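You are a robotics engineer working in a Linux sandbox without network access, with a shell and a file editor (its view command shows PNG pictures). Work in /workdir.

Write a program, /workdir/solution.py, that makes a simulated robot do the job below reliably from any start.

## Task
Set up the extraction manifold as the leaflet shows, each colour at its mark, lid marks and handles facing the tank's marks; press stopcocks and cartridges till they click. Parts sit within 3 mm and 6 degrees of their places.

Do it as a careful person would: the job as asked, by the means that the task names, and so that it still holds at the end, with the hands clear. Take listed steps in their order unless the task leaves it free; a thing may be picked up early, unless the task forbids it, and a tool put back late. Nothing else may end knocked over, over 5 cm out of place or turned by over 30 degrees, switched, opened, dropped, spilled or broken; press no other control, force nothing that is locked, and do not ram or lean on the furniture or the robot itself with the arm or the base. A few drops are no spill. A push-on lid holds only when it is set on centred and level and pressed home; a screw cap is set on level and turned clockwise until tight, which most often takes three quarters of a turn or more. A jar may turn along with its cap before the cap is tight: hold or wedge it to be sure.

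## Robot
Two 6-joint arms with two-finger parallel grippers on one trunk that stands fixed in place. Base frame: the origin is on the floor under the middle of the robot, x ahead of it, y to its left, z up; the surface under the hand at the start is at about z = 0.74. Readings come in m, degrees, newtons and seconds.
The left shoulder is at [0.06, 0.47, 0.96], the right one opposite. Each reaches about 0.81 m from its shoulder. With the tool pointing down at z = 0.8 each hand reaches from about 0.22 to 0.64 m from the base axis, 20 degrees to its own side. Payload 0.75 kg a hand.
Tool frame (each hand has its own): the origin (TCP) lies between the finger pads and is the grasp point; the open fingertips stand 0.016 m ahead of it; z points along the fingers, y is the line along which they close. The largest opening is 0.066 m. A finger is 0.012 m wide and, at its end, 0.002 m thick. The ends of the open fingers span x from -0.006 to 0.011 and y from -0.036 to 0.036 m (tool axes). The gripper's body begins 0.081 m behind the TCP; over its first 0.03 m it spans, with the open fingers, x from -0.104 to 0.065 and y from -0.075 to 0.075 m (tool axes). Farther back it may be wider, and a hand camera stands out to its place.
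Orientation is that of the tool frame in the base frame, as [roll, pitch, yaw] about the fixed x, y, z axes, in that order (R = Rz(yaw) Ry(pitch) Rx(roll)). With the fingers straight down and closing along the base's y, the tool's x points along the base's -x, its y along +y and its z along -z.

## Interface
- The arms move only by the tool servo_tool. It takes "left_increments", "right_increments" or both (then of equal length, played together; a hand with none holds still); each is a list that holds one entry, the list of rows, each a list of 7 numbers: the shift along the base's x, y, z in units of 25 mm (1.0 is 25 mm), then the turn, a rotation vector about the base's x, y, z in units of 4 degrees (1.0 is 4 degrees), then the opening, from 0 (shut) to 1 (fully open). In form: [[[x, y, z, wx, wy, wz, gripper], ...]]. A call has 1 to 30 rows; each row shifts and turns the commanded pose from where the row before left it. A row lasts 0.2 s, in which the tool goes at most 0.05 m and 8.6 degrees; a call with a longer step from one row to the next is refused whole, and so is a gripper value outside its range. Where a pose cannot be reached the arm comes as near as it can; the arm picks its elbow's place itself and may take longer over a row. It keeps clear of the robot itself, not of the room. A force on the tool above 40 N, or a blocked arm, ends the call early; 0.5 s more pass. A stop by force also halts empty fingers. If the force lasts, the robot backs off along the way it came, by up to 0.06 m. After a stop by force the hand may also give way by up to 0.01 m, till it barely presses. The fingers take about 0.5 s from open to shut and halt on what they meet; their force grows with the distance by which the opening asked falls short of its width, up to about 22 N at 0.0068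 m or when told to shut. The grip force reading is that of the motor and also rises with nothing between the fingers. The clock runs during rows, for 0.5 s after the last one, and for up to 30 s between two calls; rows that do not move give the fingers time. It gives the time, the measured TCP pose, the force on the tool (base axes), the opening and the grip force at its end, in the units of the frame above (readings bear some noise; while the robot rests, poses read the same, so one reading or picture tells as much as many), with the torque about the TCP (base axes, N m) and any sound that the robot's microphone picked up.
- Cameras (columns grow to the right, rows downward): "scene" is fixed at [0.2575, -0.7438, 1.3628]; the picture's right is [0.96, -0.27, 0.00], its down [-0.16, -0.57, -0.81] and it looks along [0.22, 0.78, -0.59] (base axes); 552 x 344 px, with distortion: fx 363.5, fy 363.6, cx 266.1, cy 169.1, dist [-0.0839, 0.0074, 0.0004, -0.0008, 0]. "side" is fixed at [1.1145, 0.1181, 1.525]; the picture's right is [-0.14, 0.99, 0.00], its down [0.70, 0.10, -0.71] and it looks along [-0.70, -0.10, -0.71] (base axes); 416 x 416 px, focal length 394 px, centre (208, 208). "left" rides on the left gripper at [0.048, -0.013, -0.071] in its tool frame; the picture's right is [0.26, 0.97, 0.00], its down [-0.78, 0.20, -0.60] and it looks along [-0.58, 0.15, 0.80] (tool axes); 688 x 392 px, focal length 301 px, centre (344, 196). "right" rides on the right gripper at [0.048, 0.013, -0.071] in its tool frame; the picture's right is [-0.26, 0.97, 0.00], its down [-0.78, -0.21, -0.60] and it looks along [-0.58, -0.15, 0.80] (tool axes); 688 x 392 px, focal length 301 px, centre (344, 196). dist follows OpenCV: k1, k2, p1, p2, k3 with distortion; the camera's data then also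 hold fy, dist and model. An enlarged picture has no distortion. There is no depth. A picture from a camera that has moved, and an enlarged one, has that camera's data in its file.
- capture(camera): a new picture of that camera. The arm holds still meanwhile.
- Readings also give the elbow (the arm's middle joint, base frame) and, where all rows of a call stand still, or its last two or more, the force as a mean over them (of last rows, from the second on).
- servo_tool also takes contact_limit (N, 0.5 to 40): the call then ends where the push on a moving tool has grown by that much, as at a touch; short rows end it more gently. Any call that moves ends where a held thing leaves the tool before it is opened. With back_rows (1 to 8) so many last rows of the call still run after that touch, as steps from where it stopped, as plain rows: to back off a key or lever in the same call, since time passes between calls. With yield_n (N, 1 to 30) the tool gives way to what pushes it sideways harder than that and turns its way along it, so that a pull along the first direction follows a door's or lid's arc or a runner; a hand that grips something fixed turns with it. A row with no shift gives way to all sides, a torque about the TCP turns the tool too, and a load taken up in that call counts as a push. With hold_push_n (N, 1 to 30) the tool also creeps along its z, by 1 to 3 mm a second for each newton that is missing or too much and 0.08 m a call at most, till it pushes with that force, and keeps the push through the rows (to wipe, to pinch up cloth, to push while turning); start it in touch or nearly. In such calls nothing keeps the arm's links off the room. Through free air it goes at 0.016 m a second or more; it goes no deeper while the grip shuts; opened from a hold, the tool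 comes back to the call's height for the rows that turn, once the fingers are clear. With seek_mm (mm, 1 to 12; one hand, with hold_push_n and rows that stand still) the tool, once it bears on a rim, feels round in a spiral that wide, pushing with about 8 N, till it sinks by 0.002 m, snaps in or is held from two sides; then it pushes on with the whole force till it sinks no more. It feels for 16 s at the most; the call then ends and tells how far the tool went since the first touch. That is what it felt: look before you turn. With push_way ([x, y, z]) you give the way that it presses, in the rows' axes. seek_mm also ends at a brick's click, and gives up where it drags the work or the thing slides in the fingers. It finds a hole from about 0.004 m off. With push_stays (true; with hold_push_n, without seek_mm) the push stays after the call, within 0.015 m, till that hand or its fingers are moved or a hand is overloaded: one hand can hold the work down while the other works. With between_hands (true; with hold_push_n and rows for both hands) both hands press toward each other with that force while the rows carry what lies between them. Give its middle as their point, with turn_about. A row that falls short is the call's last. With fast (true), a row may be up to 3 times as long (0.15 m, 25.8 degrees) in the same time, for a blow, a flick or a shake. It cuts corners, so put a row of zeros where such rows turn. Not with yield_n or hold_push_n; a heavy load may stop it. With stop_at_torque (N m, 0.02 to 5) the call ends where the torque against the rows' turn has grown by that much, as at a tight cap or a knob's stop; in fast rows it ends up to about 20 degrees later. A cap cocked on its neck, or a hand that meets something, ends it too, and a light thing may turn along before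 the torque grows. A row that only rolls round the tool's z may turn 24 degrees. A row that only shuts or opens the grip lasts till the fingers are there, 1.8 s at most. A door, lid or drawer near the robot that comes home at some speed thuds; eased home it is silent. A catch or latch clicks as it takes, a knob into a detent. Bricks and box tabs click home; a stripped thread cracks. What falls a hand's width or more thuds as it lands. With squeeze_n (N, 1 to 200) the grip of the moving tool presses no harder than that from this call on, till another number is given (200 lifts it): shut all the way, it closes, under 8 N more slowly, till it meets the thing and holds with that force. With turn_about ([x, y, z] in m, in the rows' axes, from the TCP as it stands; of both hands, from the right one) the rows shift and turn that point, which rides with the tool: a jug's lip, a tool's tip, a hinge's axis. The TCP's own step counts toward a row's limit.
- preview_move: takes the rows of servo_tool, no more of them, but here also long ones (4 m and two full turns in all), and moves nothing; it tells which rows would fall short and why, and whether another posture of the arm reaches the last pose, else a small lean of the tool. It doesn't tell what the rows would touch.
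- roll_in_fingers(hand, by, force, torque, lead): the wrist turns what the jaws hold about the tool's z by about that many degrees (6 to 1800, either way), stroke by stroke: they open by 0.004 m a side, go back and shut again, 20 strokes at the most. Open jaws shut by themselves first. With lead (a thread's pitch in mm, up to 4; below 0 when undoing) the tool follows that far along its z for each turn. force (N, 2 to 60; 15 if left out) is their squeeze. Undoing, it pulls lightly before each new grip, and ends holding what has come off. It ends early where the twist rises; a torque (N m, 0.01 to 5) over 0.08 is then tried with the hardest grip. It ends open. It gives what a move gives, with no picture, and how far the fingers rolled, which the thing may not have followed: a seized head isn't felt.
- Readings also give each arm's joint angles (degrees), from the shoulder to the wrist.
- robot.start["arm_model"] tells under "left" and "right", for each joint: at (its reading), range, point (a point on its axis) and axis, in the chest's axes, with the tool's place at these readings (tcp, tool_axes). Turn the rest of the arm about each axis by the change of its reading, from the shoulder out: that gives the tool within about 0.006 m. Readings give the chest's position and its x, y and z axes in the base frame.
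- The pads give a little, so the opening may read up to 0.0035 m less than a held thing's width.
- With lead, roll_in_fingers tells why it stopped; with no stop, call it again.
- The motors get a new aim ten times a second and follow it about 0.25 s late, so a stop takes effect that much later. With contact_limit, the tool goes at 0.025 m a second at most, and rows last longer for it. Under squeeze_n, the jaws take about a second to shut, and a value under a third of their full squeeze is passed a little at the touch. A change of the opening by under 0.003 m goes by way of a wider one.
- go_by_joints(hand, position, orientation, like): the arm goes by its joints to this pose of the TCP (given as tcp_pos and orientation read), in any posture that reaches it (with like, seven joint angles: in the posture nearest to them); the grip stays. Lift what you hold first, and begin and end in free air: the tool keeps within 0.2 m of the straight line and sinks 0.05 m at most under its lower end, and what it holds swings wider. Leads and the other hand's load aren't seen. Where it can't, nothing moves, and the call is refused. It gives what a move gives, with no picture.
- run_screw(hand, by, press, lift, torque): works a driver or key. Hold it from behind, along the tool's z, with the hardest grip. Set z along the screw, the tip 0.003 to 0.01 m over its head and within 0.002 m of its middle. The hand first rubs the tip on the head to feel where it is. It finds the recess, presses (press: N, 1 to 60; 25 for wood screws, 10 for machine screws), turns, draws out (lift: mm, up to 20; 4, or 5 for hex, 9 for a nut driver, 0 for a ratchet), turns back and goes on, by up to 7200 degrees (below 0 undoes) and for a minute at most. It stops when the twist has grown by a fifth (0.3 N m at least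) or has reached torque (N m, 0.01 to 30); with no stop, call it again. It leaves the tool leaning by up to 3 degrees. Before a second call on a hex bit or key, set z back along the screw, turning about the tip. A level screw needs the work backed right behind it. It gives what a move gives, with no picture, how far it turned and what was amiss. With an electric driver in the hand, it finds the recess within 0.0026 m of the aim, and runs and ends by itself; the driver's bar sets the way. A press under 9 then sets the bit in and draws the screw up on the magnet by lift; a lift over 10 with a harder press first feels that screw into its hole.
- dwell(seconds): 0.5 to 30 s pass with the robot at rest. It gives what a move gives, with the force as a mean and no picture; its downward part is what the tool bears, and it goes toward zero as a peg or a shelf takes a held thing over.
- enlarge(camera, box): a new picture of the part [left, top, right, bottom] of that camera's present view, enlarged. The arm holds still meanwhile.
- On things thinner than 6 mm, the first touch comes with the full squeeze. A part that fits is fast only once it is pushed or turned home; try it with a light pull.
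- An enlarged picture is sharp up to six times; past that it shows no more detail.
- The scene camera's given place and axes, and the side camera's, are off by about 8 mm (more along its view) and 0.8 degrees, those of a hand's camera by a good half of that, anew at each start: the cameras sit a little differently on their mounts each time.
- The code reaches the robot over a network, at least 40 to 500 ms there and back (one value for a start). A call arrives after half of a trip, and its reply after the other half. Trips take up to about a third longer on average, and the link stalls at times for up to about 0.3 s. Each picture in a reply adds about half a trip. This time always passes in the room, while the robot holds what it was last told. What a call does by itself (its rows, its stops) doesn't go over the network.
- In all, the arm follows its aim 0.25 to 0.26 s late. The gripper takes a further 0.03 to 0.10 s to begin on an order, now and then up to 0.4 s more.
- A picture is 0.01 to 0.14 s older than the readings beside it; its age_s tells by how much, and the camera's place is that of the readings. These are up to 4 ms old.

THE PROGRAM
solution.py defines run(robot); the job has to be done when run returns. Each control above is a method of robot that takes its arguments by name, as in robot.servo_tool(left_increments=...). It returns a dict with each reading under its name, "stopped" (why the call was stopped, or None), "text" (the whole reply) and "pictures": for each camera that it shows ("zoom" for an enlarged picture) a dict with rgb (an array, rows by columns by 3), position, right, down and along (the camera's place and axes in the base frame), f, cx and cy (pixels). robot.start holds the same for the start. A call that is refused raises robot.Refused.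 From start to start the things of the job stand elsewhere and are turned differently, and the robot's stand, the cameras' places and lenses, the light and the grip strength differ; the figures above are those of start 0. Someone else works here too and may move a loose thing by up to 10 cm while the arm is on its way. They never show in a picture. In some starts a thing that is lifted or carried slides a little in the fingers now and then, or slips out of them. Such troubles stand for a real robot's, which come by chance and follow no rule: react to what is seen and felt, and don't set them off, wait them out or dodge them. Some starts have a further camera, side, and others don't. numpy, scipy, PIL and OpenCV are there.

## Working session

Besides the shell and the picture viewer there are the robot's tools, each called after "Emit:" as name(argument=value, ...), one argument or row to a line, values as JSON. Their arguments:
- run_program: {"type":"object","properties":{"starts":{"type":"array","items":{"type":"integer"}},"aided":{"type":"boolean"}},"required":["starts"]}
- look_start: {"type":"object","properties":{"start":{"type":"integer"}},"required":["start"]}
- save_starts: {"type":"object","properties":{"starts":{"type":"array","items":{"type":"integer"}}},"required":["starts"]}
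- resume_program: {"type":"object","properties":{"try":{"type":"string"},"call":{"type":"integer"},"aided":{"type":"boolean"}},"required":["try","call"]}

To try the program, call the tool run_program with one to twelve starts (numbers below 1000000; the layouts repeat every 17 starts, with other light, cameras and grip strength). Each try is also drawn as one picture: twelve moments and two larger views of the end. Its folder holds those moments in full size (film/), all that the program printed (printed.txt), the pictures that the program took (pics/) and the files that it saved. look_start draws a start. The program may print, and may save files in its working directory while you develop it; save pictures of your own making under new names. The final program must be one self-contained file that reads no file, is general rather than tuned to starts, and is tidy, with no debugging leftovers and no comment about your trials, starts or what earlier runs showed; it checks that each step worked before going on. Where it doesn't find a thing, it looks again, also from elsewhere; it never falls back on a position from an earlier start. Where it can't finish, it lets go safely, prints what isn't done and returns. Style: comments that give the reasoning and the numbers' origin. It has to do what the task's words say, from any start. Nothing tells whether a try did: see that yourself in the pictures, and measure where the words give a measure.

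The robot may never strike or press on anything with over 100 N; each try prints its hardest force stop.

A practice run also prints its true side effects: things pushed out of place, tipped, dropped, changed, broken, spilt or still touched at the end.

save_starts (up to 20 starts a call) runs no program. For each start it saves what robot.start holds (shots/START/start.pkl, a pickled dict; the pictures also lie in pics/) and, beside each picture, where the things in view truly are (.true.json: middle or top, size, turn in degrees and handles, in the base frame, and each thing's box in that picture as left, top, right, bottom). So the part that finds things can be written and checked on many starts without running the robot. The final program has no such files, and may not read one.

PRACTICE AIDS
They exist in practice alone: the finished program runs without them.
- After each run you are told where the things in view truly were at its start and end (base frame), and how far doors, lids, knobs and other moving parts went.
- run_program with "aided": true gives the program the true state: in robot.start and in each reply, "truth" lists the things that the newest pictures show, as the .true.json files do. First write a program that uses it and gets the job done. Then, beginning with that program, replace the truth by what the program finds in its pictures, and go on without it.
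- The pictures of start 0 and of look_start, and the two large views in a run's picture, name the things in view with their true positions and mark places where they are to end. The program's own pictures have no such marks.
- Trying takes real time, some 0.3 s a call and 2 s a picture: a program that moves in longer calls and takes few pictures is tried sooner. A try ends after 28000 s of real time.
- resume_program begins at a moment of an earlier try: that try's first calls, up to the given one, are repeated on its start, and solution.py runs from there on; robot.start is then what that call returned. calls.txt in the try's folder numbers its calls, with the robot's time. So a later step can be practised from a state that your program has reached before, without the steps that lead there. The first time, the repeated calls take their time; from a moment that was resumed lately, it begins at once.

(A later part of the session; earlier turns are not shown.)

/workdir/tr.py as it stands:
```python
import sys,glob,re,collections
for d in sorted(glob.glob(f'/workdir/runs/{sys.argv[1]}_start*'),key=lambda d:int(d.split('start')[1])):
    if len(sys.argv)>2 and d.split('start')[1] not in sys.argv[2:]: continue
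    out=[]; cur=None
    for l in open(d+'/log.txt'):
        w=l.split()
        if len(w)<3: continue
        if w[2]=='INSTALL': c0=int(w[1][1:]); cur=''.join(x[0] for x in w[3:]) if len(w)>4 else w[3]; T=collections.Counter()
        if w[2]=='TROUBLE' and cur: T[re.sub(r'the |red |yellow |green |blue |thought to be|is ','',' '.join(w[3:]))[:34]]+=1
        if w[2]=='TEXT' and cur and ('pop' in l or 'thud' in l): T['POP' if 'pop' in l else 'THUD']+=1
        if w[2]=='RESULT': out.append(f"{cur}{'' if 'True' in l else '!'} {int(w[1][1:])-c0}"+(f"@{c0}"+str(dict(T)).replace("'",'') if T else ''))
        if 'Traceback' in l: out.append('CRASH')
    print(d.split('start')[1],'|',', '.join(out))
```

Emit:
run_program(
  starts=[17,18,21,25,26,31,33,39,27,32],
  aided=true,
)

```text
start 17: the program ran to its end; ended at 1306 s after 666 calls; force stops 0; side effects: none; picture: runs/025_start17/film.png
truly, at the start (base frame, m): glass manifold tank middle [0.476, 0.067, 0.795], turned 7.0 degrees; white tube rack middle [0.509, 0.307, 0.793], turned -90.0 degrees; manifold lid middle [0.607, 0.3, 0.768], turned -90.0 degrees; red collection tube middle [0.45, 0.274, 0.789], turned -90.0 degrees; yellow collection tube middle [0.45, 0.378, 0.789], turned -90.0 degrees; green collection tube middle [0.45, 0.222, 0.789], turned -90.0 degrees; blue collection tube middle [0.45, 0.326, 0.789], turned -90.0 degrees; red stopcock middle [0.699, -0.186, 0.75], turned 176.0 degrees; red extraction cartridge middle [0.529, -0.052, 0.749], turned -178.0 degrees; yellow stopcock middle [0.381, -0.149, 0.75], turned -25.0 degrees; yellow extraction cartridge middle [0.485, -0.076, 0.749], turned -47.0 degrees; green stopcock middle [0.692, -0.292, 0.75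], turned 136.0 degrees; green extraction cartridge middle [0.684, -0.257, 0.749], turned -88.0 degrees; blue stopcock middle [0.43, -0.364, 0.75], turned 57.0 degrees; blue extraction cartridge middle [0.62, -0.134, 0.749], turned -179.0 degrees; manifold tube board middle [0.525, 0.3, 0.756], turned -90.0 degrees
truly, at the end (base frame, m): glass manifold tank middle [0.476, 0.067, 0.795], turned 8.0 degrees; white tube rack middle [0.461, 0.063, 0.801], turned -173.0 degrees; manifold lid middle [0.461, 0.065, 0.848], turned 8.0 degrees; green collection tube middle [0.481, 0.066, 0.801], turned -131.0 degrees; blue collection tube middle [0.52, 0.071, 0.801], turned -140.0 degrees; red extraction cartridge middle [0.401, 0.057, 0.921], turned 176.0 degrees; yellow extraction cartridge middle [0.441, 0.063, 0.921], turned -174.0 degrees; green stopcock middle [0.481, 0.064, 0.877], turned 7.0 degrees; green extraction cartridge middle [0.481, 0.068, 0.921], turned -176.0 degrees; blue stopcock middle [0.521, 0.07, 0.877], turned 8.0 degrees; blue extraction cartridge middle [0.52, 0.073, 0.921], turned 132.0 degrees; manifold tube board middle [0.525, 0.3, 0.756], turned -90.0 degrees; manifold cartridge board middle [0.539, -0.347, 0.759], turned -89.0 degrees
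seated 14 missing 0 666 249 2519 195 331

start 18: the program ran to its end; ended at 1347 s after 724 calls; force stops 0; side effects: none; picture: runs/025_start18/film.png
truly, at the start (base frame, m): glass manifold tank middle [0.475, -0.016, 0.795], turned -77.0 degrees; white tube rack middle [0.425, 0.3, 0.793], turned -90.0 degrees; manifold lid middle [0.507, 0.3, 0.768], turned -90.0 degrees; red collection tube middle [0.35, 0.274, 0.789], turned -90.0 degrees; yellow collection tube middle [0.35, 0.378, 0.789], turned -90.0 degrees; green collection tube middle [0.35, 0.222, 0.789], turned -90.0 degrees; blue collection tube middle [0.35, 0.326, 0.789], turned -90.0 degrees; red stopcock middle [0.298, -0.365, 0.75], turned -105.0 degrees; red extraction cartridge middle [0.55, -0.309, 0.749], turned 164.0 degrees; yellow stopcock middle [0.612, -0.103, 0.75], turned 145.0 degrees; yellow extraction cartridge middle [0.496, -0.404, 0.756], turned -162.0 degrees; green stopcock middle [0.454, -0.275, 0.757], turned 96.0 degrees; green extraction cartridge middle [0.319, -0.084, 0.749], turned 146.0 degrees; blue stopcock middle [0.259, -0.334, 0.75], turned -126.0 degrees; blue extraction cartridge middle [0.339, 0.013, 0.749], turned -162.0 degrees; manifold cartridge board middle [0.427, -0.315, 0.759], turned -95.0 degrees
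truly, at the end (base frame, m): glass manifold tank middle [0.475, -0.016, 0.795], turned -77.0 degrees; white tube rack middle [0.471, 0.0, 0.801], turned -77.0 degrees; manifold lid middle [0.472, -0.001, 0.848], turned -77.0 degrees; blue collection tube middle [0.484, -0.059, 0.801], turned 147.0 degrees; red stopcock middle [0.455, 0.057, 0.877], turned -77.0 degrees; red extraction cartridge middle [0.459, 0.058, 0.921], turned -72.0 degrees; yellow stopcock middle [0.464, 0.018, 0.877], turned -76.0 degrees; yellow extraction cartridge middle [0.468, 0.019, 0.921], turned 7.0 degrees; green stopcock middle [0.473, -0.021, 0.877], turned -76.0 degrees; green extraction cartridge middle [0.477, -0.02, 0.921], turned 84.0 degrees; blue stopcock middle [0.482, -0.06, 0.877], turned -77.0 degrees; blue extraction cartridge middle [0.485, -0.059, 0.921], turned 81.0 degrees; manifold cartridge board middle [0.427, -0.315, 0.759], turned -95.0 degrees; manifold tube board middle [0.425, 0.3, 0.756], turned -90.0 degrees
seated 14 missing 0 724 280 2726 203 327

start 21: the program ran to its end; ended at 1632 s after 804 calls; force stops 0; side effects: none; picture: runs/025_start21/film.png
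truly, at the start (base frame, m): glass manifold tank middle [0.439, 0.084, 0.795], turned 6.0 degrees; white tube rack middle [0.337, 0.35, 0.791], turned 92.0 degrees; manifold lid middle [0.557, 0.35, 0.768], turned -90.0 degrees; red collection tube middle [0.4, 0.324, 0.789], turned -90.0 degrees; yellow collection tube middle [0.4, 0.428, 0.789], turned -90.0 degrees; green collection tube middle [0.4, 0.272, 0.789], turned -90.0 degrees; blue collection tube middle [0.4, 0.376, 0.789], turned -90.0 degrees; red stopcock middle [0.499, -0.038, 0.75], turned -33.0 degrees; red extraction cartridge middle [0.537, -0.389, 0.749], turned -104.0 degrees; yellow stopcock middle [0.637, -0.114, 0.75], turned 15.0 degrees; yellow extraction cartridge middle [0.426, -0.1, 0.749], turned 29.0 degrees; green stopcock middle [0.391, -0.389, 0.75], turned 119.0 degrees; green extraction cartridge middle [0.464, -0.388, 0.753], turned -179.0 degrees; blue stopcock middle [0.566, -0.207, 0.75], turned -84.0 degrees; blue extraction cartridge middle [0.37, -0.202, 0.752], turned 134.0 degrees; manifold tube board middle [0.475, 0.35, 0.756], turned -90.0 degrees
truly, at the end (base frame, m): glass manifold tank middle [0.439, 0.084, 0.795], turned 6.0 degrees; white tube rack middle [0.422, 0.084, 0.801], turned 6.0 degrees; manifold lid middle [0.424, 0.083, 0.848], turned 5.0 degrees; red collection tube middle [0.362, 0.079, 0.801], turned -141.0 degrees; yellow collection tube middle [0.401, 0.083, 0.801], turned -161.0 degrees; green collection tube middle [0.442, 0.086, 0.801], turned -132.0 degrees; blue collection tube middle [0.482, 0.09, 0.801], turned -155.0 degrees; red stopcock middle [0.364, 0.074, 0.877], turned 5.0 degrees; red extraction cartridge middle [0.364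, 0.077, 0.921], turned 91.0 degrees; yellow stopcock middle [0.404, 0.077, 0.877], turned 3.0 degrees; yellow extraction cartridge middle [0.404, 0.081, 0.921], turned -160.0 degrees; green stopcock middle [0.444, 0.081, 0.877], turned 7.0 degrees; green extraction cartridge middle [0.444, 0.085, 0.921], turned 172.0 degrees; blue stopcock middle [0.484, 0.085, 0.877], turned 6.0 degrees; blue extraction cartridge middle [0.483, 0.089, 0.921], turned 177.0 degrees; manifold tube board middle [0.475, 0.35, 0.756], turned -90.0 degrees
seated 14 missing 1 804 299 3356 218 326

start 25: the program ran to its end; ended at 1370 s after 773 calls; force stops 0; side effects: none; picture: runs/025_start25/film.png
truly, at the start (base frame, m): glass manifold tank middle [0.429, -0.098, 0.795], turned -21.0 degrees; white tube rack middle [0.475, 0.25, 0.793], turned -90.0 degrees; manifold lid middle [0.557, 0.25, 0.768], turned -90.0 degrees; red collection tube middle [0.4, 0.224, 0.789], turned -90.0 degrees; yellow collection tube middle [0.4, 0.328, 0.789], turned -90.0 degrees; green collection tube middle [0.4, 0.172, 0.789], turned -90.0 degrees; blue collection tube middle [0.4, 0.276, 0.789], turned -90.0 degrees; red stopcock middle [0.458, -0.493, 0.75], turned 104.0 degrees; red extraction cartridge middle [0.492, -0.408, 0.757], turned 16.0 degrees; yellow stopcock middle [0.404, -0.386, 0.757], turned 144.0 degrees; yellow extraction cartridge middle [0.59, -0.28, 0.749], turned -155.0 degrees; green stopcock middle [0.491, -0.512, 0.75], turned -25.0 degrees; green extraction cartridge middle [0.621, -0.32, 0.749], turned 105.0 degrees; blue stopcock middle [0.377, -0.439, 0.75], turned 146.0 degrees; blue extraction cartridge middle [0.327, -0.238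, 0.749], turned 6.0 degrees; manifold cartridge board middle [0.475, -0.36, 0.759], turned -90.0 degrees
truly, at the end (base frame, m): glass manifold tank middle [0.429, -0.098, 0.795], turned -21.0 degrees; white tube rack middle [0.414, -0.092, 0.801], turned 159.0 degrees; manifold lid middle [0.413, -0.093, 0.848], turned -21.0 degrees; red collection tube middle [0.357, -0.07, 0.801], turned -160.0 degrees; yellow collection tube middle [0.395, -0.085, 0.801], turned -106.0 degrees; green collection tube middle [0.432, -0.1, 0.801], turned -85.0 degrees; blue collection tube middle [0.47, -0.114, 0.801], turned -85.0 degrees; red stopcock middle [0.356, -0.074, 0.877], turned -21.0 degrees; red extraction cartridge middle [0.357, -0.071, 0.921], turned 42.0 degrees; yellow stopcock middle [0.393, -0.089, 0.877], turned -21.0 degrees; yellow extraction cartridge middle [0.394, -0.085, 0.921], turned -133.0 degrees; green stopcock middle [0.43, -0.103, 0.877], turned -21.0 degrees; green extraction cartridge middle [0.431, -0.1, 0.921], turned -158.0 degrees; blue stopcock middle [0.467, -0.118, 0.877], turned -21.0 degrees; blue extraction cartridge middle [0.468, -0.114, 0.921], turned 141.0 degrees; manifold cartridge board middle [0.475, -0.36, 0.759], turned -90.0 degrees
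seated 14 missing 0 773 315 2822 201 324

start 26: the program ran to its end; ended at 1459 s after 754 calls; force stops 0; side effects: none; picture: runs/025_start26/film.png
truly, at the start (base frame, m): glass manifold tank middle [0.528, 0.04, 0.795], turned -84.0 degrees; white tube rack middle [0.381, 0.076, 0.785], turned 69.0 degrees; manifold lid middle [0.557, 0.35, 0.768], turned -90.0 degrees; red collection tube middle [0.4, 0.324, 0.789], turned -90.0 degrees; yellow collection tube middle [0.4, 0.428, 0.789], turned -90.0 degrees; green collection tube middle [0.4, 0.272, 0.789], turned -90.0 degrees; blue collection tube middle [0.4, 0.376, 0.789], turned -90.0 degrees; red stopcock middle [0.523, -0.138, 0.749], turned -70.0 degrees; red extraction cartridge middle [0.307, -0.146, 0.749], turned 101.0 degrees; yellow stopcock middle [0.482, -0.188, 0.757], turned -29.0 degrees; yellow extraction cartridge middle [0.41, -0.423, 0.749], turned -122.0 degrees; green stopcock middle [0.58, -0.21, 0.75], turned 180.0 degrees; green extraction cartridge middle [0.34, -0.278, 0.749], turned -133.0 degrees; blue stopcock middle [0.361, -0.326, 0.75], turned 139.0 degrees; blue extraction cartridge middle [0.358, -0.128, 0.749], turned 41.0 degrees; manifold tube board middle [0.475, 0.35, 0.756], turned -90.0 degrees
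truly, at the end (base frame, m): glass manifold tank middle [0.602, 0.046, 0.795], turned -86.0 degrees; white tube rack middle [0.602, 0.06, 0.801], turned 94.0 degrees; manifold lid middle [0.602, 0.063, 0.848], turned -86.0 degrees; red collection tube middle [0.597, 0.121, 0.801], turned -41.0 degrees; yellow collection tube middle [0.6, 0.081, 0.801], turned -10.0 degrees; green collection tube middle [0.603, 0.04, 0.801], turned -1.0 degrees; blue collection tube middle [0.606, 0.0, 0.801], turned 2.0 degrees; red stopcock middle [0.594, 0.123, 0.877], turned -86.0 degrees; red extraction cartridge middle [0.598, 0.123, 0.921], turned 165.0 degrees; yellow stopcock middle [0.597, 0.083, 0.877], turned -85.0 degrees; yellow extraction cartridge middle [0.601, 0.083, 0.921], turned -83.0 degrees; green stopcock middle [0.6, 0.043, 0.877], turned -88.0 degrees; green extraction cartridge middle [0.604, 0.043, 0.921], turned -90.0 degrees; blue stopcock middle [0.603, 0.003, 0.877], turned -87.0 degrees; blue extraction cartridge middle [0.606, 0.003, 0.921], turned -124.0 degrees; manifold tube board middle [0.475, 0.35, 0.756], turned -90.0 degrees
seated 14 missing 0 754 289 2906 222 347

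start 31: the program ran to its end; ended at 1844 s after 940 calls; force stops 0; side effects: none; picture: runs/025_start31/film.png
truly, at the start (base frame, m): glass manifold tank middle [0.555, -0.031, 0.795], turned -86.0 degrees; white tube rack middle [0.475, 0.3, 0.793], turned -90.0 degrees; manifold lid middle [0.336, 0.034, 0.76], turned 94.0 degrees; red collection tube middle [0.4, 0.274, 0.789], turned -90.0 degrees; yellow collection tube middle [0.4, 0.378, 0.789], turned -90.0 degrees; green collection tube middle [0.4, 0.222, 0.789], turned -90.0 degrees; blue collection tube middle [0.4, 0.326, 0.789], turned -90.0 degrees; red stopcock middle [0.402, -0.25, 0.757], turned -3.0 degrees; red extraction cartridge middle [0.367, -0.15, 0.749], turned 135.0 degrees; yellow stopcock middle [0.453, -0.071, 0.75], turned 76.0 degrees; yellow extraction cartridge middle [0.335, -0.239, 0.749], turned -1.0 degrees; green stopcock middle [0.577, -0.409, 0.75], turned -65.0 degrees; green extraction cartridge middle [0.431, -0.458, 0.749], turned 79.0 degrees; blue stopcock middle [0.388, 0.009, 0.75], turned -129.0 degrees; blue extraction cartridge middle [0.59, -0.343, 0.749], turned 178.0 degrees; manifold tube board middle [0.475, 0.3, 0.756], turned -90.0 degrees
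truly, at the end (base frame, m): glass manifold tank middle [0.555, -0.03, 0.795], turned -86.0 degrees; white tube rack middle [0.553, -0.016, 0.801], turned -86.0 degrees; manifold lid middle [0.553, -0.016, 0.848], turned -86.0 degrees; blue collection tube middle [0.556, -0.076, 0.801], turned -172.0 degrees; red stopcock middle [0.545, 0.044, 0.877], turned -86.0 degrees; red extraction cartridge middle [0.549, 0.044, 0.921], turned 153.0 degrees; yellow stopcock middle [0.548, 0.004, 0.877], turned -84.0 degrees; yellow extraction cartridge middle [0.552, 0.004, 0.921], turned 149.0 degrees; green stopcock middle [0.55, -0.036, 0.877], turned -88.0 degrees; green extraction cartridge middle [0.554, -0.036, 0.921], turned -138.0 degrees; blue stopcock middle [0.553, -0.076, 0.877], turned -87.0 degrees; blue extraction cartridge middle [0.556, -0.075, 0.921], turned -175.0 degrees; manifold tube board middle [0.474, 0.3, 0.756], turned -90.0 degrees; manifold cartridge board middle [0.475, -0.31, 0.759], turned -90.0 degrees
seated 14 missing 0 940 336 3628 235 330

start 33: the program ran to its end; ended at 1552 s after 726 calls; force stops 0; side effects: none; picture: runs/025_start33/film.png
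truly, at the start (base frame, m): glass manifold tank middle [0.343, -0.01, 0.795], turned -101.0 degrees; white tube rack middle [0.425, 0.3, 0.793], turned -90.0 degrees; manifold lid middle [0.507, 0.3, 0.768], turned -90.0 degrees; red collection tube middle [0.35, 0.274, 0.789], turned -90.0 degrees; yellow collection tube middle [0.35, 0.378, 0.789], turned -90.0 degrees; green collection tube middle [0.35, 0.222, 0.789], turned -90.0 degrees; blue collection tube middle [0.35, 0.326, 0.789], turned -90.0 degrees; red stopcock middle [0.47, -0.425, 0.75], turned -180.0 degrees; red extraction cartridge middle [0.513, 0.06, 0.749], turned -104.0 degrees; yellow stopcock middle [0.539, -0.38, 0.75], turned -78.0 degrees; yellow extraction cartridge middle [0.517, -0.077, 0.749], turned -123.0 degrees; green stopcock middle [0.502, -0.18, 0.75], turned -94.0 degrees; green extraction cartridge middle [0.31, -0.368, 0.749], turned -151.0 degrees; blue stopcock middle [0.481, -0.471, 0.75], turned 125.0 degrees; blue extraction cartridge middle [0.341, -0.453, 0.749], turned 8.0 degrees; manifold cartridge board middle [0.425, -0.31, 0.759], turned -90.0 degrees
truly, at the end (base frame, m): glass manifold tank middle [0.343, -0.01, 0.795], turned -101.0 degrees; white tube rack middle [0.345, 0.007, 0.801], turned -102.0 degrees; manifold lid middle [0.346, 0.007, 0.848], turned -101.0 degrees; red stopcock middle [0.354, 0.066, 0.877], turned -98.0 degrees; red extraction cartridge middle [0.358, 0.066, 0.921], turned -67.0 degrees; yellow stopcock middle [0.346, 0.027, 0.877], turned -102.0 degrees; yellow extraction cartridge middle [0.35, 0.027, 0.921], turned 108.0 degrees; green stopcock middle [0.339, -0.012, 0.877], turned -102.0 degrees; green extraction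 cartridge middle [0.342, -0.013, 0.921], turned 124.0 degrees; blue stopcock middle [0.331, -0.051, 0.877], turned -100.0 degrees; blue extraction cartridge middle [0.335, -0.053, 0.921], turned 126.0 degrees; manifold cartridge board middle [0.425, -0.31, 0.759], turned -90.0 degrees; manifold tube board middle [0.425, 0.3, 0.756], turned -90.0 degrees
seated 14 missing 0 726 279 3037 211 329

start 39: the program ran to its end; ended at 1772 s after 867 calls; force stops 0; side effects: none; picture: runs/025_start39/film.png
truly, at the start (base frame, m): glass manifold tank middle [0.586, 0.041, 0.795], turned -97.0 degrees; white tube rack middle [0.525, 0.35, 0.793], turned -90.0 degrees; manifold lid middle [0.607, 0.35, 0.768], turned -90.0 degrees; red collection tube middle [0.45, 0.324, 0.789], turned -90.0 degrees; yellow collection tube middle [0.45, 0.428, 0.789], turned -90.0 degrees; green collection tube middle [0.45, 0.272, 0.789], turned -90.0 degrees; blue collection tube middle [0.45, 0.376, 0.789], turned -90.0 degrees; red stopcock middle [0.623, -0.385, 0.75], turned -129.0 degrees; red extraction cartridge middle [0.644, -0.291, 0.749], turned 96.0 degrees; yellow stopcock middle [0.62, -0.223, 0.751], turned -59.0 degrees; yellow extraction cartridge middle [0.628, -0.144, 0.749], turned 43.0 degrees; green stopcock middle [0.408, -0.043, 0.75], turned -161.0 degrees; green extraction cartridge middle [0.631, -0.329, 0.752], turned -118.0 degrees; blue stopcock middle [0.363, -0.328, 0.75], turned -39.0 degrees; blue extraction cartridge middle [0.455, -0.104, 0.749], turned -64.0 degrees; manifold cartridge board middle [0.521, -0.258, 0.759], turned -90.0 degrees
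truly, at the end (base frame, m): glass manifold tank middle [0.586, 0.041, 0.795], turned -97.0 degrees; white tube rack middle [0.588, 0.058, 0.801], turned -97.0 degrees; manifold lid middle [0.589, 0.057, 0.848], turned -97.0 degrees; red collection tube middle [0.597, 0.117, 0.801], turned -28.0 degrees; yellow collection tube middle [0.591, 0.078, 0.801], turned -161.0 degrees; green collection tube middle [0.586, 0.039, 0.801], turned 19.0 degrees; blue collection tube middle [0.581, -0.002, 0.801], turned -3.0 degrees; red stopcock middle [0.593, 0.117, 0.877], turned -98.0 degrees; red extraction cartridge middle [0.596, 0.117, 0.921], turned -45.0 degrees; yellow stopcock middle [0.588, 0.077, 0.877], turned -97.0 degrees; yellow extraction cartridge middle [0.591, 0.077, 0.921], turned -46.0 degrees; green stopcock middle [0.583, 0.038, 0.877], turned -97.0 degrees; green extraction cartridge middle [0.586, 0.037, 0.921], turned 158.0 degrees; blue stopcock middle [0.578, -0.002, 0.877], turned -99.0 degrees; blue extraction cartridge middle [0.581, -0.002, 0.921], turned 164.0 degrees; manifold tube board middle [0.525, 0.35, 0.756], turned -90.0 degrees
seated 14 missing 0 867 303 3540 227 333

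start 27: the program ran to its end; ended at 1461 s after 735 calls; force stops 0; side effects: none; picture: runs/025_start27/film.png
truly, at the start (base frame, m): glass manifold tank middle [0.361, 0.04, 0.795], turned -68.0 degrees; white tube rack middle [0.375, 0.35, 0.793], turned -90.0 degrees; manifold lid middle [0.457, 0.35, 0.768], turned -90.0 degrees; red collection tube middle [0.3, 0.324, 0.789], turned -90.0 degrees; yellow collection tube middle [0.3, 0.428, 0.789], turned -90.0 degrees; green collection tube middle [0.3, 0.272, 0.789], turned -90.0 degrees; blue collection tube middle [0.3, 0.376, 0.789], turned -90.0 degrees; red stopcock middle [0.52, -0.276, 0.75], turned 3.0 degrees; red extraction cartridge middle [0.303, -0.424, 0.749], turned -123.0 degrees; yellow stopcock middle [0.307, -0.194, 0.757], turned 112.0 degrees; yellow extraction cartridge middle [0.529, -0.399, 0.749], turned 18.0 degrees; green stopcock middle [0.371, -0.36, 0.757], turned 32.0 degrees; green extraction cartridge middle [0.358, -0.406, 0.749], turned 84.0 degrees; blue stopcock middle [0.283, -0.123, 0.747], turned 88.0 degrees; blue extraction cartridge middle [0.495, 0.091, 0.749], turned 9.0 degrees; manifold cartridge board middle [0.375, -0.26, 0.759], turned -90.0 degrees
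truly, at the end (base frame, m): glass manifold tank middle [0.361, 0.04, 0.795], turned -68.0 degrees; white tube rack middle [0.356, 0.053, 0.801], turned -68.0 degrees; manifold lid middle [0.356, 0.055, 0.848], turned -68.0 degrees; red collection tube middle [0.332, 0.108, 0.801], turned -41.0 degrees; yellow collection tube middle [0.348, 0.071, 0.801], turned -66.0 degrees; green collection tube middle [0.363, 0.035, 0.801], turned -38.0 degrees; blue collection tube middle [0.378, -0.004, 0.801], turned -56.0 degrees; red stopcock middle [0.329, 0.109, 0.877], turned -68.0 degrees; red extraction cartridge middle [0.333, 0.111, 0.921], turned 119.0 degrees; yellow stopcock middle [0.345, 0.072, 0.877], turned -66.0 degrees; yellow extraction cartridge middle [0.348, 0.074, 0.921], turned 85.0 degrees; green stopcock middle [0.36, 0.035, 0.877], turned -67.0 degrees; green extraction cartridge middle [0.363, 0.036, 0.921], turned 124.0 degrees; blue stopcock middle [0.375, -0.002, 0.877], turned -69.0 degrees; blue extraction cartridge middle [0.378, 0.0, 0.921], turned 96.0 degrees; manifold tube board middle [0.375, 0.35, 0.756], turned -90.0 degrees
seated 14 missing 0 735 288 2862 233 325

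start 32: the program ran to its end; ended at 2088 s after 1271 calls; force stops 0; side effects: spe cartridge blue on the floor; picture: runs/025_start32/film.png
truly, at the start (base frame, m): glass manifold tank middle [0.573, -0.065, 0.795], turned 88.0 degrees; white tube rack middle [0.467, 0.262, 0.793], turned 87.0 degrees; manifold lid middle [0.557, 0.25, 0.768], turned -90.0 degrees; red collection tube middle [0.4, 0.224, 0.789], turned -90.0 degrees; yellow collection tube middle [0.4, 0.328, 0.789], turned -90.0 degrees; green collection tube middle [0.4, 0.172, 0.789], turned -90.0 degrees; blue collection tube middle [0.4, 0.276, 0.789], turned -90.0 degrees; red stopcock middle [0.571, -0.405, 0.757], turned 58.0 degrees; red extraction cartridge middle [0.455, -0.079, 0.749], turned 88.0 degrees; yellow stopcock middle [0.337, -0.226, 0.75], turned 171.0 degrees; yellow extraction cartridge middle [0.54, -0.457, 0.756], turned -161.0 degrees; green stopcock middle [0.665, -0.357, 0.75], turned 69.0 degrees; green extraction cartridge middle [0.376, -0.291, 0.749], turned -168.0 degrees; blue stopcock middle [0.39, -0.111, 0.75], turned -7.0 degrees; blue extraction cartridge middle [0.467, -0.494, 0.752], turned 136.0 degrees; manifold tube board middle [0.475, 0.25, 0.756], turned -90.0 degrees
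truly, at the end (base frame, m): glass manifold tank middle [0.573, -0.066, 0.795], turned 88.0 degrees; white tube rack middle [0.573, -0.082, 0.801], turned 88.0 degrees; manifold lid middle [0.572, -0.082, 0.848], turned 88.0 degrees; red collection tube middle [0.571, -0.141, 0.801], turned 72.0 degrees; yellow collection tube middle [0.573, -0.102, 0.801], turned -137.0 degrees; green collection tube middle [0.574, -0.062, 0.801], turned -155.0 degrees; blue collection tube middle [0.575, -0.021, 0.801], turned 150.0 degrees; red stopcock middle [0.573, -0.142, 0.877], turned 89.0 degrees; red extraction cartridge middle [0.569, -0.141, 0.921], turned 67.0 degrees; yellow stopcock middle [0.575, -0.102, 0.877], turned 87.0 degrees; yellow extraction cartridge middle [0.571, -0.102, 0.921], turned 94.0 degrees; green stopcock middle [0.577, -0.062, 0.877], turned 87.0 degrees; green extraction cartridge middle [0.573, -0.062, 0.921], turned -13.0 degrees; blue stopcock middle [0.578, -0.022, 0.877], turned 88.0 degrees; blue extraction cartridge middle [0.603, -0.614, 0.009], turned 96.0 degrees; manifold cartridge board middle [0.504, -0.356, 0.759], turned -85.0 degrees
seated 13 missing 0 1271 671 3995 290 331
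```

```bash
cd /workdir; python3 tr.py 025 2>&1 | cut -c1-220 | head -70
```

```text
17 | rack 41, rt 25, yt 32, gt 26, bt 32, lid 39, rs 50, ys 51, gs 51, bs 52, rc 44, yc 46, gc 48, bc 59
18 | rack 33, rt 32, yt 33, gt 41, bt 27, lid 33, rs 49, ys 72@346{POP: 1}, gs 48, bs 66, rc 51, yc 44, gc 45, bc 47
21 | rack 40, rt 28, yt 24, gt 31, bt 31, lid 30, rs 59, ys 65, gs 55, bs 66, rc 46, yc 40, gc 43, bc 65@644{POP: 2}, bc 21, gc 24, yc 24, rc 22
25 | rack 51, rt 31, yt 29, gt 40, bt 42, lid 48, rs 53, ys 44, gs 57, bs 65, rc 39, yc 42, gc 43, bc 50@718{POP: 1}
26 | rack 69@87{tank not where it was: 1}, rt 28, yt 34, gt 37, bt 35, lid 36@290{left arm was stopped: stopped in r: 1}, rs 63, ys 53, gs 54, bs 68@496{POP: 2, stopcock has popped: 1}, rc 51, yc 39@615{POP: 2}, gc 50@65
27 | rack 43, rt 37@138{tube has slipped in fingers: 1}, yt 27, gt 29, bt 31, lid 32, rs 52, ys 66, gs 47, bs 71, rc 63, yc 48, gc 46, bc 43
31 | rack 67@131{left arm does not reach: 1}, rt 53, yt 41, gt 37, bt 66, lid 54, rs 68, ys 74, gs 87, bs 63, rc 40, yc 54, gc 46@835{POP: 1}, bc 54
32 | rack 84, rt 48, yt 39, gt 31, bt 28, lid 104@318{right arm does not reach: 1}, rs 69@422{THUD: 1, POP: 2}, ys 46, gs 52, bs 48, rc 48, yc 65@685{POP: 1}, gc 49, bc! 159@799{cartridge not where it was : 1, None: 1}, 
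33 | rack 35, rt 26, yt 30, gt 34, bt 31, lid 31, rs 62@277{POP: 1}, ys 61, gs 74, bs 52, rc 48, yc 43, gc 58@617{POP: 2}, bc 46
39 | rack 45, rt 47, yt 28, gt 33, bt 30, lid 32, rs 63, ys 105@370{left arm does not reach: 1}, gs 50, bs 125@525{left arm does not reach: 1}, rc 58, yc 52@708{POP: 1}, gc 50, bc 53
```

```bash
cd /workdir; cat lg.sh; ./lg.sh 025_start32 795 850 | cut -c1-200
```

```text
#!/bin/bash
# lg.sh run from to [v]  : log lines between call numbers
awk -v a=$2 -v b=$3 -v v=${4:-0} '{c=substr($2,2)+0; if(c>=a&&c<=b&&(v||$3!~/^v[0-9]/)) {$1=""; print}}' /workdir/runs/$1/log.txt | sed 's/ yaw [-0-9./]*//; s/ zmax [-0-9.]*//' | cut -c2-150
c796 TAP True off [0.2 -0. 0.3] ang [-0.3 -0.2 0.1] truly [0.2 -0.6 0.6] tilt 0
c799 MEASURE True off [-0. -0.1 -0.5] ang [0.6 0.6 -1.2] truly [0. -0.3 0.3] tilt 1
c799 RESULT green cartridge True truly [0. -0.3 0.3] tilt 1 cpu 13
c799 INSTALL blue cartridge
c799 PLAN blue cartridge 0.5R(-0,z20 l60)
c804 LOSE blue cartridge sight_lying
c804 TROUBLE the blue cartridge is not where it was thought to be
c805 grip left 65.5 65.5 [0.4 0.5 0.7]
c806 grip right 25.6 25.6 [-0.5 -0.1 -0.1]
```

```bash
cd /workdir; ./lg.sh 025_start21 640 804 | cut -c1-170 | head -120
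```

```text
c641 TAP True off [-0.1 0.1 0.4] ang [0.2 0.2 1.7] truly [0.7 -0.5 0.6] tilt 0
c644 MEASURE True off [0.1 0.1 0.1] ang [-0.4 -0.8 1. ] truly [0.1 -0.1 0.3] tilt 1
c644 RESULT green cartridge True truly [0.1 -0.1 0.3] tilt 1 cpu 11
c644 INSTALL blue cartridge
c644 PLAN blue cartridge 0.6R(-0,z20 l60)
c650 settle right 2 [0.6 -0.2 1.2 -0.1 -0.2 0.2]
c652 settle right 1 [0.5 0.2 0. 0. -0.1 0.1]
c653 grip right 0.0 14.7 [0.4 -0.3 0.1]
c655 PLAN blue cartridge -0.3R(0,z20 l59)
c658 vantage 120
c661 MEASURE True off [-1.7 -1.5 46.8] ang [-2.2 -0.1 0. ] truly [-1.8 -1.1 47.2] tilt 2
c662 settle right 1 [0.7 -0.6 -3.4 -0.1 0.4 -0.3]
c664 MEASURE True off [-0.1 -0.7 10. ] ang [-0.1 -0.1 -0.1] truly [0.2 -1.3 10.3] tilt 0
c664 settle right 0 [-0.2 -0.7 -1.7 -0.1 -0.1 -0.1]
c664 ease [-0.2 -0.7 -1.7]
c673 eased [0.4 0.8 1.3]
c675 MEASURE True off [1.1 1.4 12.2] ang [0.9 -1.4 0. ] truly [0.3 -0.3 12.3] tilt 2
c675 ease [1.1 1.3 0.5]
c677 TEXT ['heard: pop'] None
c681 eased [0.4 -0.4 0.2]
c683 MEASURE True off [1.1 -0.7 11.6] ang [0.9 -1.6 -0.2] truly [0.2 -1.3 11.3] tilt 2
c683 ease [1.1 -0.8 -0.1]
c691 eased [-0.5 -0.3 -0.2]
c693 MEASURE True off [-0.6 -0.3 11. ] ang [0.7 -1.5 -0. ] truly [-1.8 -1.1 10.3] tilt 2
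c695 TAP True off [-0.3 -0.2 0.6] ang [-0.4 0. -0.7] truly [-0.1 -0.6 0.6] tilt 0
c696 touch off [-0.8 0.8 7.1] ang [1.4 -1.7 -0.6]
c696 bear 2
c697 bear 4
c698 TEXT ['heard: snap'] None
c698 bear 7
c699 TEXT ['heard: snap'] None
c699 bear 11
c700 bear 2.5
c701 TEXT ['heard: pop'] None
c701 pressed 0 off [-0.2 0.3 0.9] ang [-0.6 -3.3 0.6]
c703 MEASURE True off [-0. -0.1 0.1] ang [-0.9 -3.4 1. ] truly [-1.6 0.9 0.3] tilt 4
c704 grip right 29.3 29.4 [0.1 -0.9 -0.7]
c706 TAP True off [-0.1 0.1 0.7] ang [0.4 -0. 0.2] truly [-0. 0.4 0.6] tilt 0
c709 MEASURE True off [0.1 0.1 0.1] ang [-0.3 -1.6 1.3] truly [-0.7 -0.2 0.3] tilt 2
c709 RESULT blue cartridge True truly [-0.7 -0.2 0.3] tilt 2 cpu 14
c709 INSTALL blue cartridge
c709 PLAN blue cartridge 0.5L(-1,z19 l45^)
c715 settle left 1 [-1. -0.9 0.2 0.1 0.4 0. ]
c716 settle left 0 [-0.6 -0.7 0.4 0. 0.3 0. ]
c717 grip left 0.0 14.3 [0.1 -0. 0. ]
c717 PLAN blue cartridge -1.0L(-2,z20 l45^)
c717 vantage 120
c718 touch off [-0.1 0.1 0. ] ang [-0. 0. 0.]
c718 bear 2
c719 bear 4
c720 bear 7
c721 bear 11
c722 bear 16
c723 bear 2.5
c724 pressed 0 off [0. 0.7 -0.2] ang [1.9 -1.7 -1.1]
c725 grip left 37.3 37.4 [0.2 1.7 -1.8]
c727 TAP True off [-0.1 -0.2 0.2] ang [-0.7 0.6 0.2] truly [-0.1 -0.6 0.6] tilt 0
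c730 MEASURE True off [0.1 0.2 -0.4] ang [0.4 -0.2 -0.3] truly [-0.8 -1.2 0.3] tilt 1
c730 RESULT blue cartridge True truly [-0.8 -1.2 0.3] tilt 1 cpu 5
c730 INSTALL green cartridge
c730 PLAN green cartridge 0.5L(-0,z19 l45)
c737 settle left 2 [1.3 -0.7 0.4 -0.3 -0.3 -0. ]
c740 settle left 2 [0.4 -0. -0.1 -0.2 -0. 0.2]
c741 grip left 0.0 14.3 [-0.2 0. 0.1]
c741 PLAN green cartridge -1.0L(0,z19 l45)
c741 vantage 120
c742 touch off [0.2 0. 0. ] ang [-0. -0. 0.]
c742 bear 2
c743 bear 4
c744 bear 7
c745 bear 11
c746 bear 16
c747 bear 2.5
c748 pressed 0 off [0.8 0.1 -0.3] ang [1.5 -1.4 -1.1]
c749 grip left 25.3 25.5 [0.2 -0.1 0. ]
c751 TAP True off [0.1 -0. 0.4] ang [-0.1 0. 0.9] truly [0.7 -0.5 0.6] tilt 0
c754 MEASURE True off [0. -0.1 -0.4] ang [0.4 -0.2 -0.9] truly [-0. -1.1 0.3] tilt 1
c754 RESULT green cartridge True truly [-0. -1.1 0.3] tilt 1 cpu 5
c754 INSTALL yellow cartridge
c754 PLAN yellow cartridge 0.4R(0,z19 l45)
c760 settle right 2 [-0.2 -0.4 -0. -0.2 -0. 0.2]
c764 settle right 3 [0.9 0.3 0.6 0.2 0.1 -0. ]
c765 grip right 0.0 14.3 [0.3 0.3 0.3]
c765 PLAN yellow cartridge -1.0R(0,z20 l45)
c765 vantage 120
c766 touch off [1.3 0.1 -0. ] ang [0. 0. 0.]
c766 bear 2
c767 bear 4
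c768 bear 7
c769 bear 11
c770 bear 16
c771 bear 2.5
c772 pressed 0 off [2.2 0.4 -0.3] ang [-1.4 -1.6 1.2]
c773 grip right 25.3 25.5 [-0.6 0.8 0.8]
c775 TAP True off [0. -0.1 0.2] ang [-0.9 -0.1 -2.1] truly [-0.4 -0.6 0.6] tilt 0
c778 MEASURE True off [0.1 0.3 -0.1] ang [-0.7 -0.1 0.9] truly [-0.1 -0.2 0.3] tilt 1
c778 RESULT yellow cartridge True truly [-0.1 -0.2 0.3] tilt 1 cpu 4
c778 INSTALL red cartridge
c778 PLAN red cartridge 0.2R(1,z19 l45)
c784 settle right 1 [0.2 0. 0.1 -0.1 0.1 -0.1]
c786 settle right 1 [0.4 -0.4 0.1 0. 0.2 -0.2]
c787 grip right 0.0 14.3 [0. -0. 0.1]
c787 PLAN red cartridge -1.0R(1,z19 l45)
c787 vantage 120
c788 touch off [0.4 -0.2 0. ] ang [0. 0. 0.]
c788 bear 2
c789 bear 4
c790 bear 7
c791 bear 11
c792 bear 16
c793 bear 2.5
c794 pressed 0 off [0.6 0.6 -0.2] ang [-0.1 0.1 0.1]
c795 grip right 37.3 37.4 [-0.3 -0.2 -0.4]
c797 TAP True off [-0.2 0.4 0.6] ang [0.1 0.5 -0.8] truly [-0.6 -0.1 0.6] tilt 0
c800 MEASURE True off [-0. 0.1 -0.1] ang [0.1 0.1 0.5] truly [-0.3 -0.7 0.3] tilt 0
c800 RESULT red cartridge True truly [-0.3 -0.7 0.3] tilt 0 cpu 5
c804 END rack truly [-0. 1.8 0.4] tilt 0
c804 END lid truly [1.9 0.6 0.5] tilt 0
c804 END red tube truly [-0.2 1.3 0. ] tilt 0
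c804 END yellow tube truly [-1. 1.2 0. ] tilt 0
```

```bash
cd /workdir; for f in runs/02[2-5]_start*/log.txt; do n=$(grep -c "bear 16" $f); [ $n -gt 0 ] && echo -n "$(basename $(dirname $f)):$n "; done; echo; cat src/f_arm.py
```

```text
022_start12:1 022_start3:21 022_start8:2 023_start15:1 024_start20:1 024_start30:1 025_start21:4 025_start32:1 
# ------------------------------------------------------------------------------------------
# Driving an arm.
# ------------------------------------------------------------------------------------------

class Trouble(Exception):
    """A step did not go as meant; the caller looks again and tries anew."""


WIDE_OPEN = 66 * MM
# Joint steps below these move the fingertips by under 0.4 mm and are not worth breaking the friction.
LEAST_STEP = np.array([0.04, 0.04, 0.06, 0.12, 0.1, 0.15]) * DEG
STIFFNESS = np.array([100, 190, 520, 24, 96, 17])  # N m per radian, measured by pressing on the bench
FASTEST_JOINT = 9 * DEG  # per row, so that the soft joints keep near the planned path


def friction_lag(joints):
    """How far each joint comes to rest short of its aim: half the lost motion on reversing, which grows with the load."""
    return np.array([.28, .28, .21, .14, .15, .21]) * DEG + np.array([0, .35, .35, 0, 0, 0]) * np.abs(sag(joints))


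def camera_in(picture):
    pose = shift(*picture["position"])
    pose[:3, :3] = Rotation.from_matrix(np.c_[picture["right"], picture["down"], picture["along"]]).as_matrix()
    return pose


class Arm:
    """One arm with its gripper and camera. Poses given to it and by it are true ones, of the hand's frame."""

    def __init__(self, robot, side):
        self.robot, self.side = robot, side
        self.mirror = 1 if side == "right" else -1
        self.wide = robot.start["pictures"].get(side) or robot.capture(camera=side)["pictures"][side]
        self.mount = inverse(self.tcp_in(robot.start)) @ camera_in(self.wide)
        self.linkage = Linkage(shift(0.06, -0.47 * self.mirror, 0.96), inverse(FINGERTIPS) @ self.mount)
        self.mountings = [np.c_[np.zeros((3, 3)), 0.2 * np.eye(3), np.zeros(3)]]  # equations, see picture()
        self.gains = np.ones(3)  # that take the colour cast out of its pictures
        self.load = self.in_hand = None
        self.clicks = 0  # heard during its calls: parts that snapped in, less those that popped out
        self.read(robot.start)
        self.opening = self.gap
        # servo_tool only takes steps. This is where they are thought to have left the motors' aim;
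        # every move corrects it.
        self.aim = self.aim_for(self.joints)

    def tcp_in(self, reply):
        pose = shift(*reply[self.side + "_tcp_pos"])
        pose[:3, :3] = Rotation.from_euler("xyz", reply[self.side + "_orientation"], degrees=True).as_matrix()
        return pose

    def tcp(self, joints):
        return self.linkage.shoulder @ links(joints)[3]

    def aim_for(self, joints):
        return self.tcp(joints - sag(joints))

    def tcp_rates(self, joints):
        return twists(*joint_axes(joints), links(joints)[3][:3, 3])

    def joints_near(self, joints, tcp):
        """The joints that give a TCP pose close to theirs; damped, as a straight wrist leaves two rolls open."""
        weights = np.repeat([1, 0.1], 3)
        for _ in range(2):
            rates = self.tcp_rates(joints) * weights[:, None]
            miss = step_between(self.tcp(joints), tcp) * weights
            joints = joints + np.linalg.solve(rates.T @ rates + 2e-4 * np.eye(6), rates.T @ miss)
        return joints

    def read(self, reply):
        joints = np.array(reply[self.side + "_joint angles"])[[0, 1, 3, 4, 5, 6]] * DEG
        joints[[0, 3, 5]] *= self.mirror
        self.take_joints(self.joints_near(joints, self.tcp_in(reply)))  # the pose is read more finely
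        self.gap = reply[self.side + "_gripper_width"]

    def listen(self, reply):
        for line in reply["text"].splitlines():
            if line.startswith("heard"):
                self.clicks += line.count("snap") - line.count("pop")
        return reply

    def take_joints(self, joints):
        self.joints = joints
        if self.load:
            self.load.pose = self.hand @ self.in_hand

    @property
    def hand(self):
        return self.linkage.hand(self.joints)

    @contextlib.contextmanager
    def supposing(self, joints):
        """Think for a while of the arm, with its load, as standing at these joint angles."""
        real = self.joints
        self.take_joints(joints)
        try:
            yield
        finally:
            self.take_joints(real)

    def joints_for(self, hand):
        joints = self.linkage.posture(hand)
        if not ((joints > JOINT_RANGE[0]) & (joints < JOINT_RANGE[1])).all():
            raise Trouble(f"the {self.side} arm does not reach")
        return joints

    def send(self, aims, **options):
        """Take the motors' aim through these TCP poses, a row each where the rows' limits allow."""
        rows = []
        for aim in aims:
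            step = step_between(self.aim, aim) / np.repeat([25 * MM, 4 * DEG], 3)
            count = int(max(np.linalg.norm(step[:3]), np.linalg.norm(step[3:])) / 1.95) + 1
            rows += [(step / count).tolist() + [float(np.clip(self.opening / WIDE_OPEN, 0, 1))]] * count
            self.aim = aim
        for batch in np.array_split(rows, (len(rows) + 29) // 30):
            reply = self.robot.servo_tool(**{self.side + "_increments": [batch.tolist()]}, **options)
            self.read(self.listen(reply))
            if reply["stopped"]:
                self.aim = self.aim_for(self.joints)
                raise Trouble(f"the {self.side} arm was stopped: {reply['stopped']}")

    def follow(self, path, free=True):
        """Go through the joint angles, a row each. Moving joints are aimed ahead by their friction lag.

        A last row takes that lead off again, or the joints would creep on. In free air, what they
        then miss tells how far off the aim was thought to be.
        """
        path = np.vstack([self.joints, path])
        moving = np.ptp(path, axis=0) > LEAST_STEP
        leads = friction_lag(path[1:]) * np.sign(np.diff(path, axis=0)) * moving
        self.send(self.aim_for(np.vstack([path[1:] + leads, [path[-1] + leads[-1]] * 2, path[-1]])))
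        if free:
            miss = self.joints_near(path[-1], self.tcp(self.joints)) - path[-1]
            stirred = moving | (np.abs(self.joints - path[0]) > 2 * LEAST_STEP)
            # Each landing also scatters by about 0.8 mm, so a short move is only half believed.
            share = 0.85 if max(np.ptp(path, axis=0).max() / 20, np.abs(miss[:3]).max()) > 0.4 * DEG else 0.45
            self.aim = nudged(self.aim, share * self.tcp_rates(path[-1]) @ (miss * stirred))

    def joint_line(self, start, end, pace=1.0):
        """Rows straight through joint space: at full pace 30 mm or 6 degrees of the tool each, eased at the ends."""
        poses = self.tcp(np.linspace(start, end, 7))
        distance, angle = np.sum([apart(a, b) for a, b in zip(poses, poses[1:])], 0)
        count = int(max(distance / 0.03, angle / (6 * DEG), np.abs(end - start).max() / FASTEST_JOINT) / pace) + 2
        speeds = np.r_[0.5, np.ones(count - 2), 0.5]
        return start + (end - start) * (np.cumsum(speeds) / speeds.sum())[:, None]

    def carrying_way(self, goal, rise):
        """Joint angles that take the load toward the goal on a straight line, bowed up by rise; a heavy one stays level."""
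        middle, weights = self.load.shape.middle, np.repeat([1, 0 if self.load.light else 0.2], [3, 2])
        start, end = self.linkage.hand(np.array([self.joints, goal])) @ self.in_hand @ shift(*middle)
        vias = [self.joints]
        for k in range(1, 8):
            via = vias[-1] + (goal - vias[-1]) / (9 - k)
            target = shift(z=rise * min(k, 8 - k, 1.5) / 1.5) @ (start + (end - start) * k / 8)
            for _ in range(4):
                load = self.linkage.hand(via) @ self.in_hand @ shift(*middle)
                rates = self.linkage.rates(via, load[:3, 3])[:5, :6] * weights[:, None]
                miss = np.r_[(target - load)[:3, 3], cross(load[:3, 2], target[:3, 2])[:2]] * weights
                via = np.clip(via + np.linalg.solve(rates.T @ rates + 2e-3 * np.eye(6), rates.T @ miss), *JOINT_RANGE)
            vias.append(via)
        return vias[1:]

    def straight_path(self, hand, stride):
        start = self.hand
        step = step_between(start, hand)
        count = int(max(np.linalg.norm(step[:3]) / stride, np.linalg.norm(step[3:]) / (3 * DEG))) + 1
        path = [self.joints]
        for k in range(1, count + 1):
            joints = self.joints_for(nudged(start, step * k / count))
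            path += list(np.linspace(path[-1], joints, int(np.abs(joints - path[-1]).max() / FASTEST_JOINT) + 2)[1:])
        return np.array(path[1:])

    def glide(self, hand, stride=12 * MM, free=True):
        self.follow(self.straight_path(hand, stride), free)

    def settle(self, hand, tolerance=1 * MM, points=np.zeros((1, 3)), loose=None, tries=5):
        """Land again and again till the points (in the hand's frame) are in place; along loose they matter less."""
        for _ in range(tries):
            miss = carry(self.hand, points) - carry(hand, points)
            if loose is not None:
                miss -= 0.6 * np.outer(miss @ loose, loose)
            if np.linalg.norm(miss, axis=1).max() < tolerance:
                return
            before = self.hand
            self.glide(hand, 8 * MM)
            if apart(self.hand, hand)[0] > max(5 * MM, 2 * apart(self.hand, before)[0]):
                raise Trouble(f"the {self.side} hand is blocked")

    def ease_onto(self, point, target):
        """Bring a point of the hand down to the target, and within half a millimetre of it across.

        Rows that turn the tool scatter; rows that only shift it do not. And friction leaves each
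        joint the same lag if it always comes the same way: from above, the waist swung in from one side.
        """
        lag = friction_lag(self.joints)
        side = lag[0] * self.tcp_rates(self.joints)[:3, 0]
        loop = (np.outer([0.5, 1, 1, 1, 1, 1, 1, 0.75, 0.5, 0.3, 0.15, 0, 0], 22 * MM * UP)
                + np.outer([0, 0, 1.9, 1.9, -1, -1, 0, 0, 0, 0, 0, 0, 0], side))
        self.send(shift(*loop.T) @ self.aim)
        for count in range(9):
            x, y, z = target - carry(self.hand, point)
            if np.hypot(x, y) > (0.45 + 0.05 * count) * MM and count < 7:
                self.send(shift(*loop.T) @ shift(x, y, max(z, 0)) @ self.aim)
            elif z < -1.5 * MM:
                self.lower(min(-z, 2 * MM - 0.6 * z))  # the next loop comes down faster, and farther
            else:
                break
        above = self.joints_for(shift(z=22 * MM) @ self.hand)
        self.aim = self.aim_for(self.joints + np.clip(self.joints - above, -lag, lag))

    def lower(self, depth):
        self.send(shift(z=-np.r_[np.arange(3 * MM, depth, 3 * MM), depth, depth]) @ self.aim)

    def bear_down(self, force, point, touching):
        """Press down at a point and stay so. From the joint angles at the touch, each joint is aimed
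        ahead by as much as it gives under that force, so that little of it goes sideways."""
        self.follow([touching - force * self.linkage.rates(touching, point)[2, :6] / STIFFNESS], free=False)

    def grip(self, opening):
        self.opening = opening
        self.send([self.aim] * 3)

    def picture(self, box=None):
        """A picture from the hand's camera, whole or of a box in it; it also tells where the arm has crept."""
        if box is None:
            reply = self.robot.capture(camera=self.side)
        else:
            reply = self.robot.enlarge(camera=self.side, box=[float(v) for v in box])
        picture = self.listen(reply)["pictures"][self.side if box is None else "zoom"]
        # The camera's given place is the TCP's reading plus one offset in the tool's axes and another,
        # of up to 2 mm, in the base's. Both are fitted to all pictures so far.
        camera, tcp = camera_in(picture), camera_in(picture) @ inverse(self.mount)
        self.mountings.append(np.c_[tcp[:3, :3], np.eye(3), (camera - self.tcp(self.joints))[:3, 3]])
        equations = np.vstack(self.mountings)
        offsets = np.linalg.lstsq(equations[:, :6], equations[:, 6], rcond=None)[0]
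        tcp[:3, 3] = camera[:3, 3] - equations[-3:, :6] @ offsets
        self.take_joints(self.joints_near(self.joints, tcp))
        return picture
```

```bash
cd /workdir; grep -n "THUD\|thud" runs/025_start32/log.txt | cut -c1-150; ./lg.sh 025_start32 420 445 | cut -c1-160; grep "blue cartridge" runs/025_start32/log.txt | head -8 | cut -c1-200
```

```text
627:886s c430 TEXT ['heard: thud'] None
c422 MEASURE True off [0.5 0.6 0.8] ang [0. 0.1 0.1] truly [1.8 0.5 0.5] tilt 0
c422 RESULT lid True truly [1.8 0.5 0.5] tilt 0 cpu 46
c422 INSTALL red stopcock
c422 PLAN red stopcock 1.8R(2,z23 l30)
c427 settle right 1 [0.3 1.2 -1.5 0. 0.2 -0.2]
c430 TEXT ['heard: thud'] None
c431 settle right 3 [-0.4 0. 1. 0.1 0.1 0.2]
c432 grip right 0.0 10.4 [0.2 -0.3 0.2]
c434 PLAN red stopcock -0.9R(3,z23 l30)
c436 vantage 120
c439 MEASURE True off [-0. -0.3 45.7] ang [-0.1 -0.7 0.4] truly [-0.9 0.5 45.6] tilt 1 cpu 3
c441 settle right 2 [1.7 -0.1 0.3 0.1 -0.2 -0.2]
c443 MEASURE True off [1.9 -0.1 13.6] ang [0.2 -0.2 -0.1] truly [-0.9 -1.5 13.6] tilt 1
98s c52 v1 rests blue cartridge m0.60 n68 err [-73.1 772.8 46.6] tilt 0.7/80 yaw 0.0/136.0
98s c62 v4 rests blue cartridge m0.89 n78 err [-0.2 1.8 0.7] tilt 80.9/80 yaw 135.9/136.0
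98s c62 FOUND blue cartridge err [0.1 1.6 -0. ] tilt 80.9/80 yaw 135.9/136.0
167s c88 SURVEY blue cartridge err [0.1 1.6 -0. ] tilt 80.9/80 yaw 135.9/136.0
1618s c799 INSTALL blue cartridge
1618s c799 PLAN blue cartridge 0.5R(-0,z20 l60) 
1636s c804 v210 r blue cartridge m0.04 n82 [3.7 3.3 -0. -3.8 2.7 5.5] err [-134.5 127.5 740. ] tilt 85.5/88 yaw 141.4/96.0
1636s c804 v210 rests blue cartridge m0.50 n24 err [-125.6 149.6 781.7] tilt 165.9/88 yaw 0.8/96.0
```

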